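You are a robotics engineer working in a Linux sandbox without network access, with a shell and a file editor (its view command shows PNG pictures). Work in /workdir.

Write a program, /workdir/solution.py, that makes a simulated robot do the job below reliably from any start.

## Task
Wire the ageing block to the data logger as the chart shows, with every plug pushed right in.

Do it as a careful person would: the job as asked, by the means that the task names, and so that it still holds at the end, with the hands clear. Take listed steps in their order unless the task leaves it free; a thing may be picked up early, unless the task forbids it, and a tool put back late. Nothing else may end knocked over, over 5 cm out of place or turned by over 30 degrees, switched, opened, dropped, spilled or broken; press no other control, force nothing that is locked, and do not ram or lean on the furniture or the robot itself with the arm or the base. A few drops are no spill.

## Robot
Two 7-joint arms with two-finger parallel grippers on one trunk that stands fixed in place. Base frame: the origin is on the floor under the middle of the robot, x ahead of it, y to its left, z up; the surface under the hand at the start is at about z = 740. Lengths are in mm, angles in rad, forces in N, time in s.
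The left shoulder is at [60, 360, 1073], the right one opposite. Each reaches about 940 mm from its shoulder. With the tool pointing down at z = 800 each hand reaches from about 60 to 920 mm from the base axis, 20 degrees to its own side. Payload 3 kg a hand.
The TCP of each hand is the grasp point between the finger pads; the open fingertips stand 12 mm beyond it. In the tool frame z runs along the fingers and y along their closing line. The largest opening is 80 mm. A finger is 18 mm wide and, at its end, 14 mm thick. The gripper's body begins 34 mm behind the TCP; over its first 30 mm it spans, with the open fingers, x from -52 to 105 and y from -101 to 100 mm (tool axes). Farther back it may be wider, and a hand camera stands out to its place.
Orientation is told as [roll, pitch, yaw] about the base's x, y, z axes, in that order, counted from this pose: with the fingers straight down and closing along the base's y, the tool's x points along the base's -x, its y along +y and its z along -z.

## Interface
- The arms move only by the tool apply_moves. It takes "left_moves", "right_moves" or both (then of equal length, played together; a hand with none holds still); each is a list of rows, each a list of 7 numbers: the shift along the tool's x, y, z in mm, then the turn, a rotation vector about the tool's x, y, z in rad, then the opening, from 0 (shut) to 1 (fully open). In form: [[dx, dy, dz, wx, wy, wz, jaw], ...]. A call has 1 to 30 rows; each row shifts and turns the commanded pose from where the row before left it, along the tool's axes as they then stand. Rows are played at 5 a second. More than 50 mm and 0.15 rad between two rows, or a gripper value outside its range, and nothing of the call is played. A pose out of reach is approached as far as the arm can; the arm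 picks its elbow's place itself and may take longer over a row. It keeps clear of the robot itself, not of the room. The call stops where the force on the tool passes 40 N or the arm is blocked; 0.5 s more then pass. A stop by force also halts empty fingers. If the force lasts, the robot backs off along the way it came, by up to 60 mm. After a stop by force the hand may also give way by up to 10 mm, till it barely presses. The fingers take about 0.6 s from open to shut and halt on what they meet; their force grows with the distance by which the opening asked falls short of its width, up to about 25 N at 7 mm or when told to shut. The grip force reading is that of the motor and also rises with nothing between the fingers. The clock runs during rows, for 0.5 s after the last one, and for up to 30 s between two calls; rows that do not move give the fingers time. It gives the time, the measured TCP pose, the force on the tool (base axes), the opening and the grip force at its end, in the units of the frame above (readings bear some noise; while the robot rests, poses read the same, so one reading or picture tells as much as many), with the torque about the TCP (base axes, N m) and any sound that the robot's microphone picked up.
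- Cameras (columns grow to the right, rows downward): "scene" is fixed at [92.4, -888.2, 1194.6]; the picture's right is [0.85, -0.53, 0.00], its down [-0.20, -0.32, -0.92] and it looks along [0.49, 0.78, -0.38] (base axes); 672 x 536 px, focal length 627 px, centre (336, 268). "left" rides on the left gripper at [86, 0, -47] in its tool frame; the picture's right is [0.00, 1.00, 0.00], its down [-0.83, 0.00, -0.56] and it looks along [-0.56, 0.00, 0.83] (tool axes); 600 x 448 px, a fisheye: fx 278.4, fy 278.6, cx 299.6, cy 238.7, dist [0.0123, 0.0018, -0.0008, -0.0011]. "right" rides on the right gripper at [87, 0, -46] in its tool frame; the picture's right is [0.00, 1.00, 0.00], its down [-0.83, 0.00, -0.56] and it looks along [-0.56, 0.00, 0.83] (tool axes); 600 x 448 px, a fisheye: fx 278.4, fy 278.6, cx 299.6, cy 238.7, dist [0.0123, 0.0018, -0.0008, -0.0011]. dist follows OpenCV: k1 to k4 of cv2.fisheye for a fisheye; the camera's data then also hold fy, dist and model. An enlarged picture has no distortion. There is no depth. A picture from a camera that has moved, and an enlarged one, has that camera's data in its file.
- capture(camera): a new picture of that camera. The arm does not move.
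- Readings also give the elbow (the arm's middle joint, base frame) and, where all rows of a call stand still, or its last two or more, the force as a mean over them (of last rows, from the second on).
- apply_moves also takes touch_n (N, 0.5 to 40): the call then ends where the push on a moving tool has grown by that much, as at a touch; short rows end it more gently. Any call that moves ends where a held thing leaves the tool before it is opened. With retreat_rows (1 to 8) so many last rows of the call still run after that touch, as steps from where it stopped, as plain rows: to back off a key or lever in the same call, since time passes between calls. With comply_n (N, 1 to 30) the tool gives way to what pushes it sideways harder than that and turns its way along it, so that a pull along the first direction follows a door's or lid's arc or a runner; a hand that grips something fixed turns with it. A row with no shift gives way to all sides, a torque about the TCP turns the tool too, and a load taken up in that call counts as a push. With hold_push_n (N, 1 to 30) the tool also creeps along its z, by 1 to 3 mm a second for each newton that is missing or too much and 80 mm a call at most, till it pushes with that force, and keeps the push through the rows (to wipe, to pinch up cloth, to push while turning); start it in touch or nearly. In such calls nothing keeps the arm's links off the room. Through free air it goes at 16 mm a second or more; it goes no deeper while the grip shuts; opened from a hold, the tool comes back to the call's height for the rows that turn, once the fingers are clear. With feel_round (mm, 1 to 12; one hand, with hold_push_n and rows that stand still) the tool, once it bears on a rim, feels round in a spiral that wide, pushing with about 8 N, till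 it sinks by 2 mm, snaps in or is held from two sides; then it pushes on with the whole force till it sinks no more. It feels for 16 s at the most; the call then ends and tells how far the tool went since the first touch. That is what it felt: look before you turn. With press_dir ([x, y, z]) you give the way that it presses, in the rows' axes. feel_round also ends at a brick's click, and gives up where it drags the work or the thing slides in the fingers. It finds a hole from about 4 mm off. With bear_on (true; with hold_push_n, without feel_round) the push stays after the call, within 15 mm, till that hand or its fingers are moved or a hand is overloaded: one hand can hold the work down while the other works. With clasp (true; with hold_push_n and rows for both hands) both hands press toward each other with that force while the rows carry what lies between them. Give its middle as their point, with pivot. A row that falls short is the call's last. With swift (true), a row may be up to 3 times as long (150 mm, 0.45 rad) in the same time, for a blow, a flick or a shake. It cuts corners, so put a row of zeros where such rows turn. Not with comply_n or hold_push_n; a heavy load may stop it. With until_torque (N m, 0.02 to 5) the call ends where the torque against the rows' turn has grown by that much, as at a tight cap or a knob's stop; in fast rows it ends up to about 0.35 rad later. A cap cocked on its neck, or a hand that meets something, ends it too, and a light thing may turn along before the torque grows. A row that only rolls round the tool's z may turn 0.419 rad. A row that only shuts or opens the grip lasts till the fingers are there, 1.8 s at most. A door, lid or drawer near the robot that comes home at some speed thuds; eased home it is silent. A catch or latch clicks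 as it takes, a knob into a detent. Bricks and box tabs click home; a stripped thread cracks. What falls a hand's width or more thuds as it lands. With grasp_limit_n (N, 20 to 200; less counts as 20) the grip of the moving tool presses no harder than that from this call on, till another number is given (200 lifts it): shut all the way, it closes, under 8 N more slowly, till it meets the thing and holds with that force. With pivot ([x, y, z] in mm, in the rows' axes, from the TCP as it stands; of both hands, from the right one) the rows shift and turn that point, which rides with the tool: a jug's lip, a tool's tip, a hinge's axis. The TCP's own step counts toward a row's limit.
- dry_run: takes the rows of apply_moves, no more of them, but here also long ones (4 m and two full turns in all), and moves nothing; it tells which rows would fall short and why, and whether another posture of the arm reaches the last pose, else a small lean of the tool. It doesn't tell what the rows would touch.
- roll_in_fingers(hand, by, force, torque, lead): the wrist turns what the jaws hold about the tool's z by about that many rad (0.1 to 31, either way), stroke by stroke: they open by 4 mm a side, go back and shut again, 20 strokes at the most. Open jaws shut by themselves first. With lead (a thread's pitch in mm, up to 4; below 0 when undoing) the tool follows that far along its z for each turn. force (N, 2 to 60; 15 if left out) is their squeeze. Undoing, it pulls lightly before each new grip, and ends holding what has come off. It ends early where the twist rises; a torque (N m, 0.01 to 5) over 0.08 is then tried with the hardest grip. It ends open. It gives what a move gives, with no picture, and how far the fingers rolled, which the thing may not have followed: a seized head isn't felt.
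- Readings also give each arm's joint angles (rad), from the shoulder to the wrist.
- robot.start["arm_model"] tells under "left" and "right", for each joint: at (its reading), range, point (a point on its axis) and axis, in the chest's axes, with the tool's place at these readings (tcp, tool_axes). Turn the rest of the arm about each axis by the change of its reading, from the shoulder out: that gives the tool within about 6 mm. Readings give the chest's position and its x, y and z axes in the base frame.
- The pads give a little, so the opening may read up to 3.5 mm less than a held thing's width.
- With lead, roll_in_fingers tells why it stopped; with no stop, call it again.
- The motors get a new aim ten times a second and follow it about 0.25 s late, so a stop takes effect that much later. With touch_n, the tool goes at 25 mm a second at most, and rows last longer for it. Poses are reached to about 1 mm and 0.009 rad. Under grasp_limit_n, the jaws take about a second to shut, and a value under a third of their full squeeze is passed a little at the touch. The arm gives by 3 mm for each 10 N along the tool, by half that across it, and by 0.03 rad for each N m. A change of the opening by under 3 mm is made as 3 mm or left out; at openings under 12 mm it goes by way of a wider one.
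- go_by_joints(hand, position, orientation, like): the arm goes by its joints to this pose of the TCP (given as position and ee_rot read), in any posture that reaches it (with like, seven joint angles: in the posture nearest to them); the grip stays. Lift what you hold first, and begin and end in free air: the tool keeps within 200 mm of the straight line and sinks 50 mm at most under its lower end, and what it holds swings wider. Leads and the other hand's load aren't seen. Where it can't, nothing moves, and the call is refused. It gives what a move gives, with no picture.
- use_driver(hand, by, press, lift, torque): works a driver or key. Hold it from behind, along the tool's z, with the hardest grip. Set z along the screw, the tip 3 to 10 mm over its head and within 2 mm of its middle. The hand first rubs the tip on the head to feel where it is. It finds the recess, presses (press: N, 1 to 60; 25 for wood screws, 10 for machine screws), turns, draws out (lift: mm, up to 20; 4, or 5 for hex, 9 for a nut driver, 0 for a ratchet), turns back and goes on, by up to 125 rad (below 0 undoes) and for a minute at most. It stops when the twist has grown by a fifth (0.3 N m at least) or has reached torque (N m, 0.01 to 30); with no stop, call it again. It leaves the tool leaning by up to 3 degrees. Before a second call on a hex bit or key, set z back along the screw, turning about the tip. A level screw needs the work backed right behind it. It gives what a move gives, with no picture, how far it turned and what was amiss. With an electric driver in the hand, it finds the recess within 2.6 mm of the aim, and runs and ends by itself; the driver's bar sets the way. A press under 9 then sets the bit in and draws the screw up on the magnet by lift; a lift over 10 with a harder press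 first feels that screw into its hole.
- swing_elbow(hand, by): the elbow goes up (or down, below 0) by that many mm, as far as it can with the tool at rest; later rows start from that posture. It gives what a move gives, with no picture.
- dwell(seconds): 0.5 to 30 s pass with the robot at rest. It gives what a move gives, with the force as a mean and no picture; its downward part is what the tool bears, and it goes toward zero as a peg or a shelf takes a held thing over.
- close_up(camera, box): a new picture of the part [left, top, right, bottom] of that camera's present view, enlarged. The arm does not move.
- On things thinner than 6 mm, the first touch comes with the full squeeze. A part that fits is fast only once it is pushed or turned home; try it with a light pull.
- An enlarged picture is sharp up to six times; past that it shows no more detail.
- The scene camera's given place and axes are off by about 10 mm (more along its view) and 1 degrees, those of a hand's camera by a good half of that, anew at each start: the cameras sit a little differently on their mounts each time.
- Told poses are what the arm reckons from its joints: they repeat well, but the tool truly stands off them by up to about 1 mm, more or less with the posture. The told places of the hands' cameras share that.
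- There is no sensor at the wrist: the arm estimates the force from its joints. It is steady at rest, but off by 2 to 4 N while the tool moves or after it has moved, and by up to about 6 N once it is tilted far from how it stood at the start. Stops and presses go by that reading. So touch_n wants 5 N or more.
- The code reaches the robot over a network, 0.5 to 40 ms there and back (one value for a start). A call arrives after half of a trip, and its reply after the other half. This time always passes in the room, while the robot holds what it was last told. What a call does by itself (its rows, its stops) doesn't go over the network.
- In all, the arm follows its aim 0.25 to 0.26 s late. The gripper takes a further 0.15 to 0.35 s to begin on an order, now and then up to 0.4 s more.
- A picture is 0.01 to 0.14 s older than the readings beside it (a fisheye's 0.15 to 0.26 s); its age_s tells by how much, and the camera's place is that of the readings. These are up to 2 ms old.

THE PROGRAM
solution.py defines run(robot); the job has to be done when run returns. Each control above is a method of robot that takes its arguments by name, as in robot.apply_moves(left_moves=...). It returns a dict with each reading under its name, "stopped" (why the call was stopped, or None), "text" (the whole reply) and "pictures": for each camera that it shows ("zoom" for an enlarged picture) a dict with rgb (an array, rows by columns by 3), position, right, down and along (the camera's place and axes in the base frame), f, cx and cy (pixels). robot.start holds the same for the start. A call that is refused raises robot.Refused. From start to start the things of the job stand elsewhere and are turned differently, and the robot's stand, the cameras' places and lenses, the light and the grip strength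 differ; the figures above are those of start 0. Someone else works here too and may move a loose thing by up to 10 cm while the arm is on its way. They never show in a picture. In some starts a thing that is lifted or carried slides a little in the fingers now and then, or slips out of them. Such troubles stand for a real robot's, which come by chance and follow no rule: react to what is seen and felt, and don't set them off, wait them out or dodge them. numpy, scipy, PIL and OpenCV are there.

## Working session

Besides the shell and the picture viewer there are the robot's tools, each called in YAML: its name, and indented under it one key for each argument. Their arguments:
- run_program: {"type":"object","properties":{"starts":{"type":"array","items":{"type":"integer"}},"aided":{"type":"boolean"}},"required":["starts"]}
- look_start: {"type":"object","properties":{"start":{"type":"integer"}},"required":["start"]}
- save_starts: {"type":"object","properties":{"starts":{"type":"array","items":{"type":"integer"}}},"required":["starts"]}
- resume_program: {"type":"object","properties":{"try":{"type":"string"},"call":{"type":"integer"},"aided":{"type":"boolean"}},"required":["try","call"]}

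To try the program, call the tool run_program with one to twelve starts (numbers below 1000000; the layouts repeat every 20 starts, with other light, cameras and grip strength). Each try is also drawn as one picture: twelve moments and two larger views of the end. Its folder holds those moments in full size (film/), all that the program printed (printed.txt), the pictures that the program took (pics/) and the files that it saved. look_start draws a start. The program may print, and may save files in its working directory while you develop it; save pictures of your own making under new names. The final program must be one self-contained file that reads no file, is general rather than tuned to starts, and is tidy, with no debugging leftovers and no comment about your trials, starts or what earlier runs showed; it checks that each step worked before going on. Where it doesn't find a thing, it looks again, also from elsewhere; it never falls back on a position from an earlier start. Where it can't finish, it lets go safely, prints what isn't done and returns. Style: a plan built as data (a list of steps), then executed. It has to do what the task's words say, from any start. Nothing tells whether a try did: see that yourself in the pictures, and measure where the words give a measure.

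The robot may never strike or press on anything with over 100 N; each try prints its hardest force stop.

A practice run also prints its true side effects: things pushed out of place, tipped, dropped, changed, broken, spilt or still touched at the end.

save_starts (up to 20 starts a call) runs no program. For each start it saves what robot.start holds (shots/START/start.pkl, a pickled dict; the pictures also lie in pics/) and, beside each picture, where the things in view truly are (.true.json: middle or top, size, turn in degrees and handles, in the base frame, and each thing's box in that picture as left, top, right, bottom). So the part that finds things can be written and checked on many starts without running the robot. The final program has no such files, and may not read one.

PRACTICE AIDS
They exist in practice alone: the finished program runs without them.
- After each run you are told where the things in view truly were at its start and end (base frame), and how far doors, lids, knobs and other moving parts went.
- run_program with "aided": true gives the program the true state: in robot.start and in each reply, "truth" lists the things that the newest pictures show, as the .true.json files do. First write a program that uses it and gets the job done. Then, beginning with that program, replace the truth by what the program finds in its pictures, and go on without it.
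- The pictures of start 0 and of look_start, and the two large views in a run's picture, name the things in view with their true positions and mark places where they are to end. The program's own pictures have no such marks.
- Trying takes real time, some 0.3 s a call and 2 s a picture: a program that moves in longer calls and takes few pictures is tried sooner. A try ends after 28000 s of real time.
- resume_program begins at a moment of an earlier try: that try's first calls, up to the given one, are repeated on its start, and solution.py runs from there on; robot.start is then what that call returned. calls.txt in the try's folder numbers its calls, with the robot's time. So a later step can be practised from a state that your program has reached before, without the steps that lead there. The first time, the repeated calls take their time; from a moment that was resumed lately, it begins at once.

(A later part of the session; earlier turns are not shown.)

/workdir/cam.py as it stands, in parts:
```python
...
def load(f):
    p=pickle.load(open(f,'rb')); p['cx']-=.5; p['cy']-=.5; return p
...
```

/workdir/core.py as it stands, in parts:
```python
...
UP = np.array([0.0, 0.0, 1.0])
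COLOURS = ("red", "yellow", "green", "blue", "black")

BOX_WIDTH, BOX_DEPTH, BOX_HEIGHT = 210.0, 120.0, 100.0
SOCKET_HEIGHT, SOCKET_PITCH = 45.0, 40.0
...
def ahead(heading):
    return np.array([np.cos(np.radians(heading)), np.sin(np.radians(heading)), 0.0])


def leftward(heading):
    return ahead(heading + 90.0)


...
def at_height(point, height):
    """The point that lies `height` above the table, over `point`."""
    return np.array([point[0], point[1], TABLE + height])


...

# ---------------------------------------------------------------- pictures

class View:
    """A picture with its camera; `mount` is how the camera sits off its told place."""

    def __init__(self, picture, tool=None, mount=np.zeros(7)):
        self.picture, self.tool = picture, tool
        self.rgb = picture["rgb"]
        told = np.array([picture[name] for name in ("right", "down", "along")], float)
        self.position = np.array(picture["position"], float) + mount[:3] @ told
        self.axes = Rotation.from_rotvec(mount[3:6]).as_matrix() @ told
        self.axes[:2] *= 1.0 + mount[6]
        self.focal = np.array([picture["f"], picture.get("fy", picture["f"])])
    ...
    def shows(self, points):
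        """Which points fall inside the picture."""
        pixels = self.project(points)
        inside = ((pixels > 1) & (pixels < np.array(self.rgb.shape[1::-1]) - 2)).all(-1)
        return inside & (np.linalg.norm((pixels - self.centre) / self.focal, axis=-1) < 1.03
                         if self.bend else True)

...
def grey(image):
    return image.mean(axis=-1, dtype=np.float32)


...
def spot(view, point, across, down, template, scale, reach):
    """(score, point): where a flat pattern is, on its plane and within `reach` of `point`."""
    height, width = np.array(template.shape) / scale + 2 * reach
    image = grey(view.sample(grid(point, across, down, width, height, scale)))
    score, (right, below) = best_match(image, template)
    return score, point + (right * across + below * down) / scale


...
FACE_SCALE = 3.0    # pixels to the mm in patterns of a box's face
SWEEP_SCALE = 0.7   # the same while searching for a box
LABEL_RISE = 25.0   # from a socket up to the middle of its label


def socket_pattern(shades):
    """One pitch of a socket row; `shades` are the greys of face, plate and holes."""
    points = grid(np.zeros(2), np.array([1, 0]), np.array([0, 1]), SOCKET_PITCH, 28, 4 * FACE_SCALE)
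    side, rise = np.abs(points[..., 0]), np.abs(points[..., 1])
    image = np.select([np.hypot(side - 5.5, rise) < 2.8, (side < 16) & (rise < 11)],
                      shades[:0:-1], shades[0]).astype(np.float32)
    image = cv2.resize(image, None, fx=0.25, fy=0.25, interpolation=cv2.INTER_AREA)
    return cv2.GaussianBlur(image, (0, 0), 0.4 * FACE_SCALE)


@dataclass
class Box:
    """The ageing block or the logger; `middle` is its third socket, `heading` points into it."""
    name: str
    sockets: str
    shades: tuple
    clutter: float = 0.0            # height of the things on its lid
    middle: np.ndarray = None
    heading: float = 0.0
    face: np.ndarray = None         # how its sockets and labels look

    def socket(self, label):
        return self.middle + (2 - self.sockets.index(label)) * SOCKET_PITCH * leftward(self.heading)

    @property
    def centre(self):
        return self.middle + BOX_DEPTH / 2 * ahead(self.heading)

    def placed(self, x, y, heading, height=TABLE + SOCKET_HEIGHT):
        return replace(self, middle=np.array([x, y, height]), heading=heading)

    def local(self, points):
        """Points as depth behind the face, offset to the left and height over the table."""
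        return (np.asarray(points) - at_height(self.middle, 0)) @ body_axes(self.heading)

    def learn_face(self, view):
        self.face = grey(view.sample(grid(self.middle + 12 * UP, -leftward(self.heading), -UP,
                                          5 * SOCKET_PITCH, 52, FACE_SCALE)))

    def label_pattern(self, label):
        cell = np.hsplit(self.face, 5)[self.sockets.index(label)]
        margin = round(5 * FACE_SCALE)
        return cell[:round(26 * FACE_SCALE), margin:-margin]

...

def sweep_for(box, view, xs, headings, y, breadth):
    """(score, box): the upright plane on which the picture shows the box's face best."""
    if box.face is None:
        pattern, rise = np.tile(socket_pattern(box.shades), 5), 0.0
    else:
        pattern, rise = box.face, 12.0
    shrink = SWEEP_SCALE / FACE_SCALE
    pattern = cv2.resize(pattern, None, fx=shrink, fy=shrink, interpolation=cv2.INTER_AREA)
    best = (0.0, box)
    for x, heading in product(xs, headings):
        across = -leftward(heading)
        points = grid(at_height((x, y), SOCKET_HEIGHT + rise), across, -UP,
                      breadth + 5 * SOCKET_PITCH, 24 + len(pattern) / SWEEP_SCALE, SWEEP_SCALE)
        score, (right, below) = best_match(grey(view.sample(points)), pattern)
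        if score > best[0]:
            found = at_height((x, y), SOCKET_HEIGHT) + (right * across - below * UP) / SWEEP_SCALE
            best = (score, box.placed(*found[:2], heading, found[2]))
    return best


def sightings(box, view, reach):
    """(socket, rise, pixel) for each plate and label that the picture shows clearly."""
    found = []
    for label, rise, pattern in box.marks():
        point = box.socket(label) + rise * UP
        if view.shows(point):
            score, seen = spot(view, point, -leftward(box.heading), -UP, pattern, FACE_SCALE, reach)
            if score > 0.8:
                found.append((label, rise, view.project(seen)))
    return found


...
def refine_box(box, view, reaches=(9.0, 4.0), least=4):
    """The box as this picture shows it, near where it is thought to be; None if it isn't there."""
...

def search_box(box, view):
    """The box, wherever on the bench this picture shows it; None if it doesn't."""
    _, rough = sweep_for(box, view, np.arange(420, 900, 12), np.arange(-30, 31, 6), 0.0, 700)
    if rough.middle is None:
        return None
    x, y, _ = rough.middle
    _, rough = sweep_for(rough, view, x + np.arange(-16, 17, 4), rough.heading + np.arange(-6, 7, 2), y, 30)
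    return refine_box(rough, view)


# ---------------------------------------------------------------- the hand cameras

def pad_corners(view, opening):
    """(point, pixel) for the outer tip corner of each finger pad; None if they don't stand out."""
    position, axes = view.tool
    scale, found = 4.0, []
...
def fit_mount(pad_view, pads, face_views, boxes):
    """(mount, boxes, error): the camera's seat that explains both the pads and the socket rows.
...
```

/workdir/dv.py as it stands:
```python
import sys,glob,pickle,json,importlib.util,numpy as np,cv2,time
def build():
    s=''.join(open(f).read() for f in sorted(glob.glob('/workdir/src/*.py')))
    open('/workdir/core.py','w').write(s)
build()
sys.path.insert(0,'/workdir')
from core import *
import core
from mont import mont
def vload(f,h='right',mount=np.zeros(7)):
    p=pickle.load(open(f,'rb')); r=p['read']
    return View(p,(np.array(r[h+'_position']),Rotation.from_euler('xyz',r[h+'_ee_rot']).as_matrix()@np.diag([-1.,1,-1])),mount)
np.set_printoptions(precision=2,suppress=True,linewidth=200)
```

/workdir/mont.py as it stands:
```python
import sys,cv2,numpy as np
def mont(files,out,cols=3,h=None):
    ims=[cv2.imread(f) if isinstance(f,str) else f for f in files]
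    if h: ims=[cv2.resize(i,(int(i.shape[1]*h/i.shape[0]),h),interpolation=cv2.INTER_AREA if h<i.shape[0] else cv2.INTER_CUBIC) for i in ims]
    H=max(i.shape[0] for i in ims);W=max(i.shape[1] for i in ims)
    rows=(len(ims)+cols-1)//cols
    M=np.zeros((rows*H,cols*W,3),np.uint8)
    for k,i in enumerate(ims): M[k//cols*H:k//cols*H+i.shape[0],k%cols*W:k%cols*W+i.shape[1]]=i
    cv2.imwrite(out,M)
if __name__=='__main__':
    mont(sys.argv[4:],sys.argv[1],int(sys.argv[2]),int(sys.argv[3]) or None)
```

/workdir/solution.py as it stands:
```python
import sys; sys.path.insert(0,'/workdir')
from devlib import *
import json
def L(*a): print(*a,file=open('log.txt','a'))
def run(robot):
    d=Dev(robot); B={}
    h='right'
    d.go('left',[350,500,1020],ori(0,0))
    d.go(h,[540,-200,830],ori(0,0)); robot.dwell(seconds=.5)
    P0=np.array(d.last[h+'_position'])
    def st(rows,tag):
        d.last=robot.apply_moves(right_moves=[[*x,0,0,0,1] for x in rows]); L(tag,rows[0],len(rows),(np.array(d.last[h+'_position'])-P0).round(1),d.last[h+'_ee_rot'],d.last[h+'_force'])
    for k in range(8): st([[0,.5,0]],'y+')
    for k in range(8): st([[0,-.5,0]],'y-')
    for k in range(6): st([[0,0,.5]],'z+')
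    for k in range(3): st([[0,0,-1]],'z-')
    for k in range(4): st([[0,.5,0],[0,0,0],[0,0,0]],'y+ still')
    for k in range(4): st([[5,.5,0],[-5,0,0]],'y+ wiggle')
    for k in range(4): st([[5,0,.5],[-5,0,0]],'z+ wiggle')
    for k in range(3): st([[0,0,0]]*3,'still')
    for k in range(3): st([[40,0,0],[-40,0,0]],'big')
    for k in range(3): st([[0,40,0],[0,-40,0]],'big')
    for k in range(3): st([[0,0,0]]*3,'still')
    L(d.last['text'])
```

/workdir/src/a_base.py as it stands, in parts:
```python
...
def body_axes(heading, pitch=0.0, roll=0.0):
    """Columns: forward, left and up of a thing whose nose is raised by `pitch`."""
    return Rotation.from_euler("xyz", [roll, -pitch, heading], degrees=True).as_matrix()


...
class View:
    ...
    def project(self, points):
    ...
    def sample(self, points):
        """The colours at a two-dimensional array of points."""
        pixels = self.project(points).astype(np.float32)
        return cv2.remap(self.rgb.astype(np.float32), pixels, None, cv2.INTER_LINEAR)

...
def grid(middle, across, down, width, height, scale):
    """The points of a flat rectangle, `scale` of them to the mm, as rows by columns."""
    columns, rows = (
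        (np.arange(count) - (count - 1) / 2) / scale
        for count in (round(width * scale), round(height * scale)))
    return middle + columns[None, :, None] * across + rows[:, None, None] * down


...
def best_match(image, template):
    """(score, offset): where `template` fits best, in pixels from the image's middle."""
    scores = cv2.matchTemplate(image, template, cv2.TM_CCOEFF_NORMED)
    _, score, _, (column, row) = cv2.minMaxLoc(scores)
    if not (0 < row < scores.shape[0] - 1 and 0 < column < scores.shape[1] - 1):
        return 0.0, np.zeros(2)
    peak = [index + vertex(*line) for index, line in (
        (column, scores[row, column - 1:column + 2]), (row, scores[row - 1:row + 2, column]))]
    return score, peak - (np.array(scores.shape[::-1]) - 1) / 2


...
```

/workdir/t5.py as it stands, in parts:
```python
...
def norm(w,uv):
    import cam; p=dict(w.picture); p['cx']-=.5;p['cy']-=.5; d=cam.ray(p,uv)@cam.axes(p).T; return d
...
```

```bash
cd /workdir; cat > t6.py <<'E'
from dv import *
O=pickle.load(open('obs.pkl','rb'))
for i,(v,pads,fv,B0,m,B) in enumerate(O):
    pickle.dump((m,B),open(f'data/{i}/cal.pkl','wb'))
    m0,_,_=fit_mount(v,pads,[],[]); w=vload(f'data/{i}/r1.pkl',mount=m0); out=[]
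    for b in B:
        s,r=sweep_for(b,w,np.arange(420,900,12),np.arange(-30,31,6),0.,700); x,y,_=r.middle
        s2,r2=sweep_for(r,w,x+np.arange(-16,17,4),r.heading+np.arange(-6,7,2),y,30)
        out+=[round(s,2),round(s2,2),np.r_[r2.middle-b.middle,r2.heading-b.heading].round(0),refine_box(r2,w) is not None]
    print(i,*out)
E
python t6.py
```

```text
0 0.89 0.16 [-280. -294.    8.  -33.] False 0.95 0.04 [-356.  435.   -8.   35.] False
1 0.93 0.94 [ 9. -0. -5.  1.] True 0.88 0.95 [ 4.  1. -2.  1.] True
2 0.89 0.96 [ 2. -1. -0.  1.] True 0.88 0.95 [ 4. -0. -1.  0.] True
3 0.95 0.16 [-334. -353.  -10.  -30.] False 0.9 0.93 [ 7. -1. -5. -0.] True
4 0.81 0.88 [ 3.  1. -4.  0.] True 0.92 0.95 [-1.  1. -1.  1.] True
5 0.89 0.16 [-337. -392.    5.  -31.] False 0.91 0.95 [ 5. -1. -5.  1.] True
6 1.0 0.14 [-352. -334.   -8.  -30.] False 0.86 0.91 [-2.  4. -3.  0.] True
7 0.95 0.96 [ 6.  2. -5.  1.] True 0.92 0.95 [ 4.  0. -3. -0.] True
8 0.95 0.16 [-426. -374.    2.  -45.] False 0.86 0.95 [ 2. -1. -1.  2.] True
9 0.91 0.92 [ 4.  2. -3. -0.] True 0.93 0.94 [ 4.  1. -3.  1.] True
10 1.0 0.16 [-278. -277.    5.  -32.] False 0.88 0.09 [-264.  -46.    9.  -30.] False
11 0.92 0.95 [12. -1. -5. -0.] True 0.89 0.92 [11. -2. -4. -0.] True
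12 0.95 0.13 [-243. -250.    3.  -30.] False 1.0 0.08 [-285.  -15.    8.  -24.] False
13 1.0 0.11 [-394.  333.    1.   24.] False 0.9 0.94 [ 6. -1. -2. -0.] True
14 0.9 0.95 [ 5. -1. -1. -0.] True 0.89 0.94 [ 7. -2. -2.  0.] True
15 0.89 0.91 [ 3. -1. -1.  1.] True 0.89 0.96 [ 2.  0. -1.  1.] True
16 0.89 0.11 [-268. -404.  -10.  -33.] False 0.65 0.79 [  5. -40.  -7.  -1.] True
17 0.9 0.94 [ 5. -1.  0. -0.] True 0.88 0.94 [ 1. -1.  2.  0.] True
18 0.89 0.16 [-196. -313.    3.  -39.] False 0.88 0.11 [-270. -104.    2.  -28.] False
19 0.92 0.95 [ 4.  1. -3.  1.] True 0.96 0.94 [ 3.  1. -2.  0.] True
```

```bash
cd /workdir; python - <<'E'
s=open('src/a_base.py').read()
s=s.replace('''    scores = cv2.matchTemplate(image, template, cv2.TM_CCOEFF_NORMED)
''','''    checks = np.indices(image.shape).sum(axis=0) % 2  # keeps blank areas from scoring by chance
    scores = cv2.matchTemplate(image + checks.astype(np.float32), template, cv2.TM_CCOEFF_NORMED)
''')
open('src/a_base.py','w').write(s)
E
cat > t7.py <<'E'
from dv import *
m,B=pickle.load(open('data/12/cal.pkl','rb')); v=vload('data/12/r2z.pkl',mount=m)
px=599.5-np.array([(109,249),(699,257),(43,680),(724,694)])/1.6
def pts(x):
    A=body_axes(x[3],-x[4]); return x[:3]+np.array([[0,210,0],[0,-210,0],[0,210,-x[5]],[0,-210,-x[5]]])@A.T
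o=least_squares(lambda x:(v.project(pts(x))-px).ravel(),[870,30,1130,0,10,300]); print(o.x,o.fun,pts(o.x))
x=o.x; A=body_axes(x[3],-x[4])
im=v.sample(grid(x[:3]-A[:,2]*150,-A[:,1],-A[:,2],500,400,2)).astype(np.uint8)
v2=vload('data/12/r3.pkl',mount=m); im2=v2.sample(grid(x[:3]-A[:,2]*150,-A[:,1],-A[:,2],500,400,2)).astype(np.uint8)
mont([im[...,::-1],im2[...,::-1]],'v/m.png',2)
E
python t7.py
```

```text
[ 887.31   28.63 1132.32   -1.08   19.41  298.44] [-0.09 -0.07 -0.18  0.07  0.09 -0.17  0.15  0.17] [[ 891.27  238.6  1132.32]
 [ 883.35 -181.33 1132.32]
 [ 792.09  240.47  850.86]
 [ 784.16 -179.46  850.86]]
```

View /workdir/v/m.png

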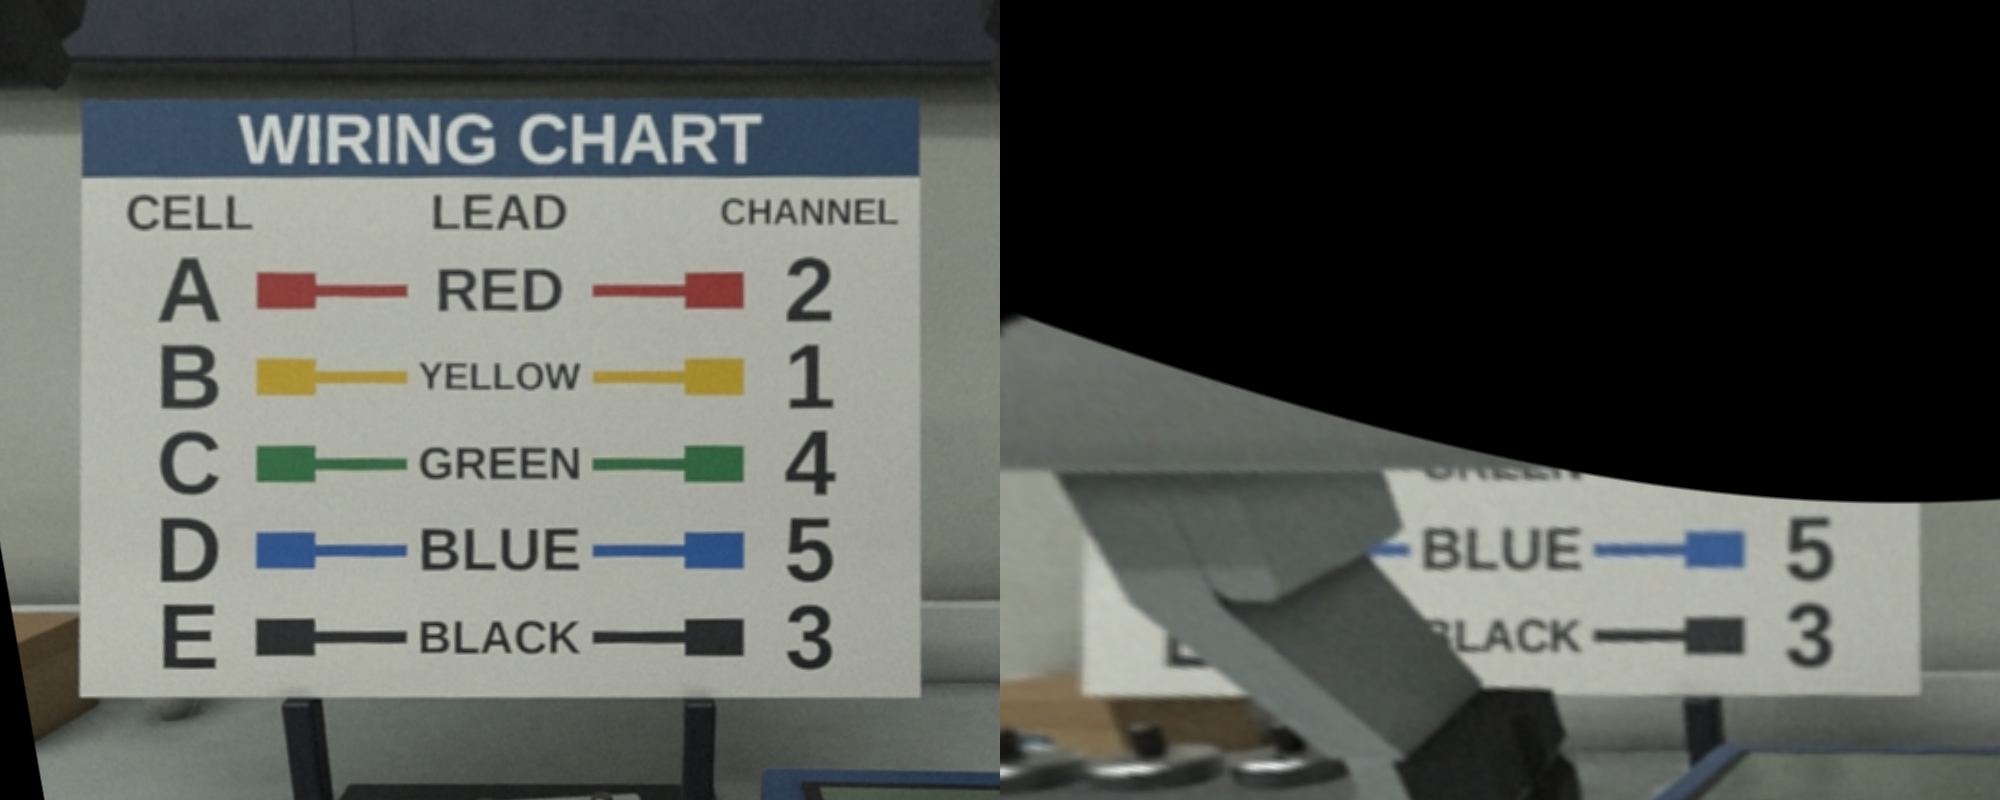

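```bash
cd /workdir; cat > t8.py <<'E'
from dv import *
from collections import defaultdict
D=defaultdict(list)
for i in range(20):
    m,B=pickle.load(open(f'data/{i}/cal.pkl','rb')); T=json.load(open(f'data/{i}/truth.json'))
    for n in('r0','r1','r3','r4'):
        v=vload(f'data/{i}/{n}.pkl',mount=m)
        g=grid(np.array([B[0].middle[0]-120,v.position[1],740]),ahead(90),ahead(0),500,200,.3); tab=np.median(v.sample(g)[v.shows(g)],0)
        for t in T:
            if 'plug' not in t['name']: continue
            c=np.array([*t['centre'][:2],753.])-ahead(t['yaw']+90)*0
            px=v.project(c)
            if not v.shows(c) or px[1]>300 or np.linalg.norm(c-v.position)>330: continue
            col=np.median(v.sample(grid(c,ahead(t['yaw']),ahead(t['yaw']+90),10,10,1)).reshape(-1,3),0)
            D[t['name']].append([*col/tab,*tab])
        c=B[1].middle+UP*-28
        if n=='r3': D['logger'].append([*np.median(v.sample(grid(c,leftward(B[1].heading),UP,100,10,1)).reshape(-1,3),0)/tab,*tab])
for k,a in D.items():
    a=np.array(a); print(k,len(a)); 
    f=a[:,:3]; ch=f/f.max(1,keepdims=True)
    print('  ratio',np.percentile(f,[5,50,95],axis=0).T.ravel(),' norm',np.percentile(ch,[5,50,95],axis=0).T.ravel())
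print(np.percentile(a[:,3:],[0,50,100],axis=0))
E
python t8.py
```

```text
green plug 85
  ratio [0.24 0.29 0.4  0.52 0.68 0.81 0.32 0.41 0.52]  norm [0.41 0.44 0.51 1.   1.   1.   0.6  0.61 0.66]
logger 20
  ratio [0.22 0.23 0.26 0.3  0.33 0.35 0.43 0.47 0.51]  norm [0.45 0.51 0.54 0.67 0.7  0.72 1.   1.   1.  ]
blue plug 22
  ratio [0.3  0.34 0.37 0.58 0.64 0.7  1.03 1.13 1.23]  norm [0.28 0.29 0.32 0.55 0.57 0.59 1.   1.   1.  ]
red plug 26
  ratio [0.87 0.98 1.09 0.27 0.31 0.36 0.25 0.28 0.35]  norm [1.   1.   1.   0.3  0.31 0.34 0.27 0.29 0.32]
yellow plug 4
  ratio [0.69 1.52 1.55 0.61 1.18 1.21 0.28 0.32 0.35]  norm [1.   1.   1.   0.77 0.78 0.91 0.19 0.21 0.57]
black plug 7
  ratio [0.22 0.26 0.31 0.22 0.25 0.3  0.22 0.26 0.3 ]  norm [0.97 1.   1.   0.96 0.98 0.99 0.96 1.   1.  ]
[[ 99.58 106.4  109.33]
 [112.97 115.16 111.31]
 [126.26 138.   135.03]]
```

```bash
cd /workdir
python - <<'E'
s=open('/workdir/src/a_base.py').read()
s=s.replace('''COLOURS = ("red", "yellow", "green", "blue", "black")
''','''
# Each lead's colour as a share of the table top's red, green and blue.
COLOURS = {"red": (0.98, 0.31, 0.28), "yellow": (1.52, 1.18, 0.32), "green": (0.29, 0.68, 0.41),
           "blue": (0.34, 0.64, 1.13), "black": (0.26, 0.25, 0.26)}
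''')
s=s.replace('''# ---------------------------------------------------------------- pictures
''','''@dataclass
class Solid:
    """A cuboid: its centre, its axes as columns and its half sizes along them."""
    centre: np.ndarray
    axes: np.ndarray
    half: np.ndarray

    @classmethod
    def spanning(cls, origin, axes, low, high):
        low, high = np.array(low, float), np.array(high, float)
        return cls(origin + axes @ (low + high) / 2, axes, (high - low) / 2)

    def corners(self, margin=0.0):
        return self.centre + np.array(list(product((-1, 1), repeat=3))) * (self.half + margin) @ self.axes.T


def least_gap(ours, theirs):
    """The smallest gap between two sets of cuboids; negative where they overlap."""
    (centre_a, axes_a, half_a), (centre_b, axes_b, half_b) = (
        [np.array([getattr(solid, part) for solid in solids]) for part in ("centre", "axes", "half")]
        for solids in zip(*product(ours, theirs)))
    rows_a, rows_b = axes_a.transpose(0, 2, 1), axes_b.transpose(0, 2, 1)
    crossed = np.cross(rows_a[:, :, None], rows_b[:, None]).reshape(-1, 9, 3)
    lines = np.concatenate([rows_a, rows_b, crossed], axis=1)
    apart = (np.abs(lines @ (centre_a - centre_b)[..., None]) - np.abs(lines @ axes_a) @ half_a[..., None]
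             - np.abs(lines @ axes_b) @ half_b[..., None])[..., 0]
    length = np.linalg.norm(lines, axis=-1)
    return float(np.where(length > 1e-3, apart / np.maximum(length, 1e-3), -np.inf).max(axis=1).min())


# ---------------------------------------------------------------- pictures
''')
s=s.replace('''    """A picture with its camera; `mount` is how the camera sits off its told place."""
''','''    """A picture with its camera.

    `tool` is the hand's position and axes at the time.  `mount` tells how the camera differs
    from its told data: a shift, a turn and a change of focal length.
    """
''')
s+='''def sweep(view, pattern, scale, planes, margins):
    """(score, point, heading): the plane, of (point, heading, down) ones, that shows `pattern` best."""
    best = (0.0, None, 0.0)
    for point, heading, down in planes:
        score, seen = spot(view, point, -leftward(heading), down, pattern, scale, np.array(margins))
        if score > best[0]:
            best = (score, seen, heading)
    return best


def shrunk(image, factor):
    return cv2.resize(image.astype(np.float32), None, fx=factor, fy=factor, interpolation=cv2.INTER_AREA)


'''
s=s.replace('''    height, width = np.array(template.shape) / scale + 2 * reach
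''','''    width, height = np.array(template.shape[::-1]) / scale + 2 * reach
''')
open('/workdir/src/a_base.py','w').write(s)
s=open('/workdir/src/b_boxes.py').read()
a=s.index('def sweep_for'); b=s.index('def sightings')
s=s[:a]+s[b:]
a=s.index('def search_box'); b=s.index('# ---------------------------------------------------------------- the hand cam')
s=s[:a]+'''def search_box(box, view):
    """The box, wherever on the bench this picture shows it; None if it doesn't."""
    pattern, rise = (np.tile(socket_pattern(box.shades), 5), 0.0) if box.face is None else (box.face, FACE_RISE)
    pattern = shrunk(pattern, SWEEP_SCALE / FACE_SCALE)
    point, heading = at_height((660, 0), SOCKET_HEIGHT + rise), 0.0
    for depths, turns, breadth in ((range(-240, 241, 12), range(-36, 37, 6), 350),
                                   (range(-16, 17, 4), range(-6, 7, 2), 15)):
        planes = [(point + [depth, 0, 0], heading + turn, -UP) for depth, turn in product(depths, turns)]
        _, point, heading = sweep(view, pattern, SWEEP_SCALE, planes, (breadth, 12))
        if point is None:
            return None
    return refine_box(box.placed(*point[:2], heading, point[2] - rise), view, least=5)


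'''+s[b:]
s=s.replace('''    image = np.select([np.hypot(side - 5.5, rise) < 2.8, (side < 16) & (rise < 11)],
                      shades[:0:-1], shades[0]).astype(np.float32)
    image = cv2.resize(image, None, fx=0.25, fy=0.25, interpolation=cv2.INTER_AREA)
    return cv2.GaussianBlur(image, (0, 0), 0.4 * FACE_SCALE)
''','''    face, plate, hole = shades
    image = np.select([np.hypot(side - 5.5, rise) < 2.8, (side < 16) & (rise < 11)], [hole, plate], face)
    return cv2.GaussianBlur(shrunk(image, 0.25), (0, 0), 0.4 * FACE_SCALE)
''')
s=s.replace("self.middle + 12 * UP","self.middle + FACE_RISE * UP").replace('''LABEL_RISE = 25.0   # from a socket up to the middle of its label
''','''LABEL_RISE = 25.0   # from a socket up to the middle of its label
FACE_RISE = 12.0    # and to the middle of the strip that holds both
''')
s=s.replace('''    def learn_face''','''    def solids(self):
        """The casing, and the things on its lid, which stand back from its face."""
        foot, axes, side = at_height(self.middle, 0), body_axes(self.heading), BOX_WIDTH / 2
        return [Solid.spanning(foot, axes, (0, -side, 0), (BOX_DEPTH, side, BOX_HEIGHT)),
                Solid.spanning(foot, axes, (30, -side, 0), (BOX_DEPTH, side, BOX_HEIGHT + self.clutter))]

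    def learn_face''')
open('/workdir/src/b_boxes.py','w').write(s)
E
cat > src/c_chart.py <<'E'
# ---------------------------------------------------------------- the chart

CHART_WIDTH, CHART_HEIGHT, CHART_RISE, CHART_TILT = 420.0, 300.0, 251.0, 20.0
CHART_ROWS = -54.0 + 43.4 * np.arange(5)    # down from the board's middle
SWATCH_SIDE, GLYPH_SIDE = 107.0, 155.0      # to either side of it


@dataclass
class Chart:
    middle: np.ndarray
    heading: float

    @property
    def axes(self):
        return body_axes(self.heading, -CHART_TILT)

    def patch(self, view, left, down, width, height):
        _, across, up = self.axes.T
        return view.sample(grid(self.middle + left * across - down * up, -across, -up, width, height, 2.0))

    def solids(self):
        """The board and its foot."""
        board = np.array([3.0, CHART_WIDTH / 2, CHART_HEIGHT / 2])
        return [Solid(self.middle, self.axes, board),
                Solid.spanning(at_height(self.middle, 0), body_axes(self.heading), (-88, -125, 0), (74, 125, 10))]


def find_chart(view, near):
    """The chart that stands within some 15 cm of `near`; None if the picture doesn't show it."""
    points = grid(np.zeros(2), np.array([1, 0]), np.array([0, 1]), CHART_WIDTH, CHART_HEIGHT, 1.0)
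    side = np.abs(points[..., 0])
    off_row = np.abs(points[..., 1, None] - CHART_ROWS).min(axis=-1)
    ink = np.select([points[..., 1] < -111, (np.abs(side - SWATCH_SIDE) < 15) & (off_row < 9),
                     (np.abs(side - 70) < 24) & (off_row < 3), (np.abs(side - GLYPH_SIDE) < 12) & (off_row < 15),
                     (side < 38) & (off_row < 8)], [80, 100, 100, 60, 55], 0)
    point, heading = at_height(near, CHART_RISE), 0.0
    for depths, turns, margins, scale in ((range(-150, 151, 15), range(-24, 25, 8), (200, 30), 0.2),
                                          (range(-16, 17, 4), range(-6, 7, 2), (20, 20), 0.5)):
        planes = [(point + [depth, 0, 0], heading + turn, -body_axes(heading + turn, -CHART_TILT)[:, 2])
                  for depth, turn in product(depths, turns)]
        score, point, heading = sweep(view, shrunk(-ink, scale), scale, planes, margins)
        if point is None:
            return None
    return Chart(point, heading) if score > 0.5 else None


def glyph(image):
    """The character in the middle of a grey picture, brought to a standard size."""
    ink = np.abs(image - np.median(image))
    count, parts, boxes, _ = cv2.connectedComponentsWithStats(np.uint8(ink > 0.45 * np.percentile(ink, 99)))
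    if count < 2:
        return np.zeros(32 * 32)
    left, top, width, height, _ = boxes[1 + boxes[1:, 4].argmax()]
    gain = 26.0 / height
    shift = [[gain, 0, 15.5 - gain * (left + (width - 1) / 2)], [0, gain, 15.5 - gain * (top + (height - 1) / 2)]]
    shape = cv2.GaussianBlur(cv2.warpAffine(ink, np.array(shift), (32, 32)), (0, 0), 1.0).ravel()
    return (shape - shape.mean()) / (shape.std() * 32)


def pair_off(likeness, names, least):
    """One name for each row of `likeness`; None unless each is that row's own clear best."""
    best = likeness.argmax(axis=1)
    if len(set(best)) < len(names) or likeness.max(axis=1).min() < least:
        return None
    return [names[index] for index in best]


def read_chart(chart, view, boxes):
    """{colour: (cell, channel)}; the characters are read by comparing them with the boxes' labels."""
    swatches = [np.median(chart.patch(view, SWATCH_SIDE, down, 20, 10), axis=(0, 1))
                / np.median(chart.patch(view, SWATCH_SIDE, down + 21, 20, 10), axis=(0, 1)) for down in CHART_ROWS]
    seen, known = (np.array(shades) / np.linalg.norm(shades, axis=1, keepdims=True)
                   for shades in (swatches, list(COLOURS.values())))
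    columns = [pair_off(seen @ known.T, list(COLOURS), 0.95)]
    for box, left in zip(boxes, (GLYPH_SIDE, -GLYPH_SIDE)):
        seen = np.array([glyph(grey(chart.patch(view, left, down, 56, 43))) for down in CHART_ROWS])
        known = np.array([glyph(box.label_pattern(label)) for label in box.sockets])
        columns.append(pair_off(seen @ known.T, box.sockets, 0.7))
    if None in columns:
        return None
    return {colour: (cell, channel) for colour, cell, channel in zip(*columns)}


E
cat > t9.py <<'E'
from dv import *
ims=[]
po=core.pair_off
def pp(L,n,l):
    s=np.sort(L,1); print('   ',round(s[:,-1].min(),3),round((s[:,-1]-s[:,-2]).min(),3),end=''); return po(L,n,l)
core.pair_off=pp
for i in range(20):
    m,B=pickle.load(open(f'data/{i}/cal.pkl','rb')); t0=time.time()
    B=[refine_box(b,vload(f'data/{i}/{n}.pkl',mount=m)) for b,n in zip(B,('r4','r3'))]
    for b,n in zip(B,('r4','r3')): b.learn_face(vload(f'data/{i}/{n}.pkl',mount=m))
    v=vload(f'data/{i}/r2z.pkl',mount=m); c=find_chart(v,(B[0].centre+B[1].centre)/2+[200,0,0])
    r=read_chart(c,v,B); print(' ',i,c.middle,c.heading,r and ''.join(k[:3]+a+b+' ' for k,(a,b) in r.items()),[round(least_gap(c.solids()[k:k+1],B[1].solids()[:1])) for k in(0,1)],round(time.time()-t0,1))
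    if i<8: ims+=[cv2.cvtColor(b.face.astype(np.uint8),cv2.COLOR_GRAY2BGR) for b in B]
mont(ims,'v/m.png',2)
E
python t9.py
```

```text
    0.989 0.034    0.986 0.176    0.965 0.182  0 [934.55 -72.12 991.6 ] 0.0 redA2 yelB1 greC4 bluD5 blaE3  [100, 66] 0.6
    0.993 0.04    0.797 0.129    0.98 0.182  1 [1060.32  -41.26  992.04] 12.0 None [197, 163] 0.7
    0.986 0.031    0.985 0.165    0.925 0.173  2 [951.91  -3.93 992.35] 4.0 redA2 yelB1 greC4 bluD5 blaE3  [105, 71] 0.7
    0.989 0.036    0.803 0.164    0.645 0.064  3 [936.01 -16.49 991.85] 2.0 None [100, 66] 0.7
    0.989 0.029    0.97 0.164    0.983 0.179  4 [928.75  -9.32 991.69] -6.0 redA2 yelB1 greC4 bluD5 blaE3  [112, 79] 0.7
    0.99 0.038    0.418 0.03    0.974 0.186  5 [954.18 -56.41 992.95] 6.0 None [154, 120] 0.7
    0.987 0.028    0.379 0.019    0.684 0.085  6 [981.12  27.28 991.69] -6.0 None [54, 36] 0.7
    0.988 0.031    0.977 0.161    0.975 0.184  7 [992.07 -77.37 992.52] -16.0 redA2 yelB1 greC4 bluD5 blaE3  [111, 86] 0.6
    0.988 0.035    0.98 0.162    0.934 0.189  8 [1054.99   28.88  991.72] 14.0 redA2 yelB1 greC4 bluD5 blaE3  [158, 125] 0.6
    0.988 0.032    0.966 0.15    0.677 0.152  9 [932.39 -73.53 991.73] -2.0 None [74, 43] 0.7
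    0.992 0.043    0.985 0.18    0.992 0.196  10 [ 843.98 -121.75  991.99] 8.0 redA2 yelB1 greC4 bluD5 blaE3  [95, 61] 0.6
    0.993 0.041    0.969 0.174    0.962 0.173  11 [1096.58 -108.11  992.  ] 6.0 redA2 yelB1 greC4 bluD5 blaE3  [141, 107] 0.6
    0.987 0.032    0.986 0.175    0.977 0.165  12 [838.54  30.17 991.73] -2.0 redA2 yelB1 greC4 bluD5 blaE3  [50, 16] 0.6Traceback (most recent call last):
  File "/workdir/t9.py", line 10, in <module>
    for b,n in zip(B,('r4','r3')): b.learn_face(vload(f'data/{i}/{n}.pkl',mount=m))
                                   ^^^^^^^^^^^^
AttributeError: 'NoneType' object has no attribute 'learn_face'
```

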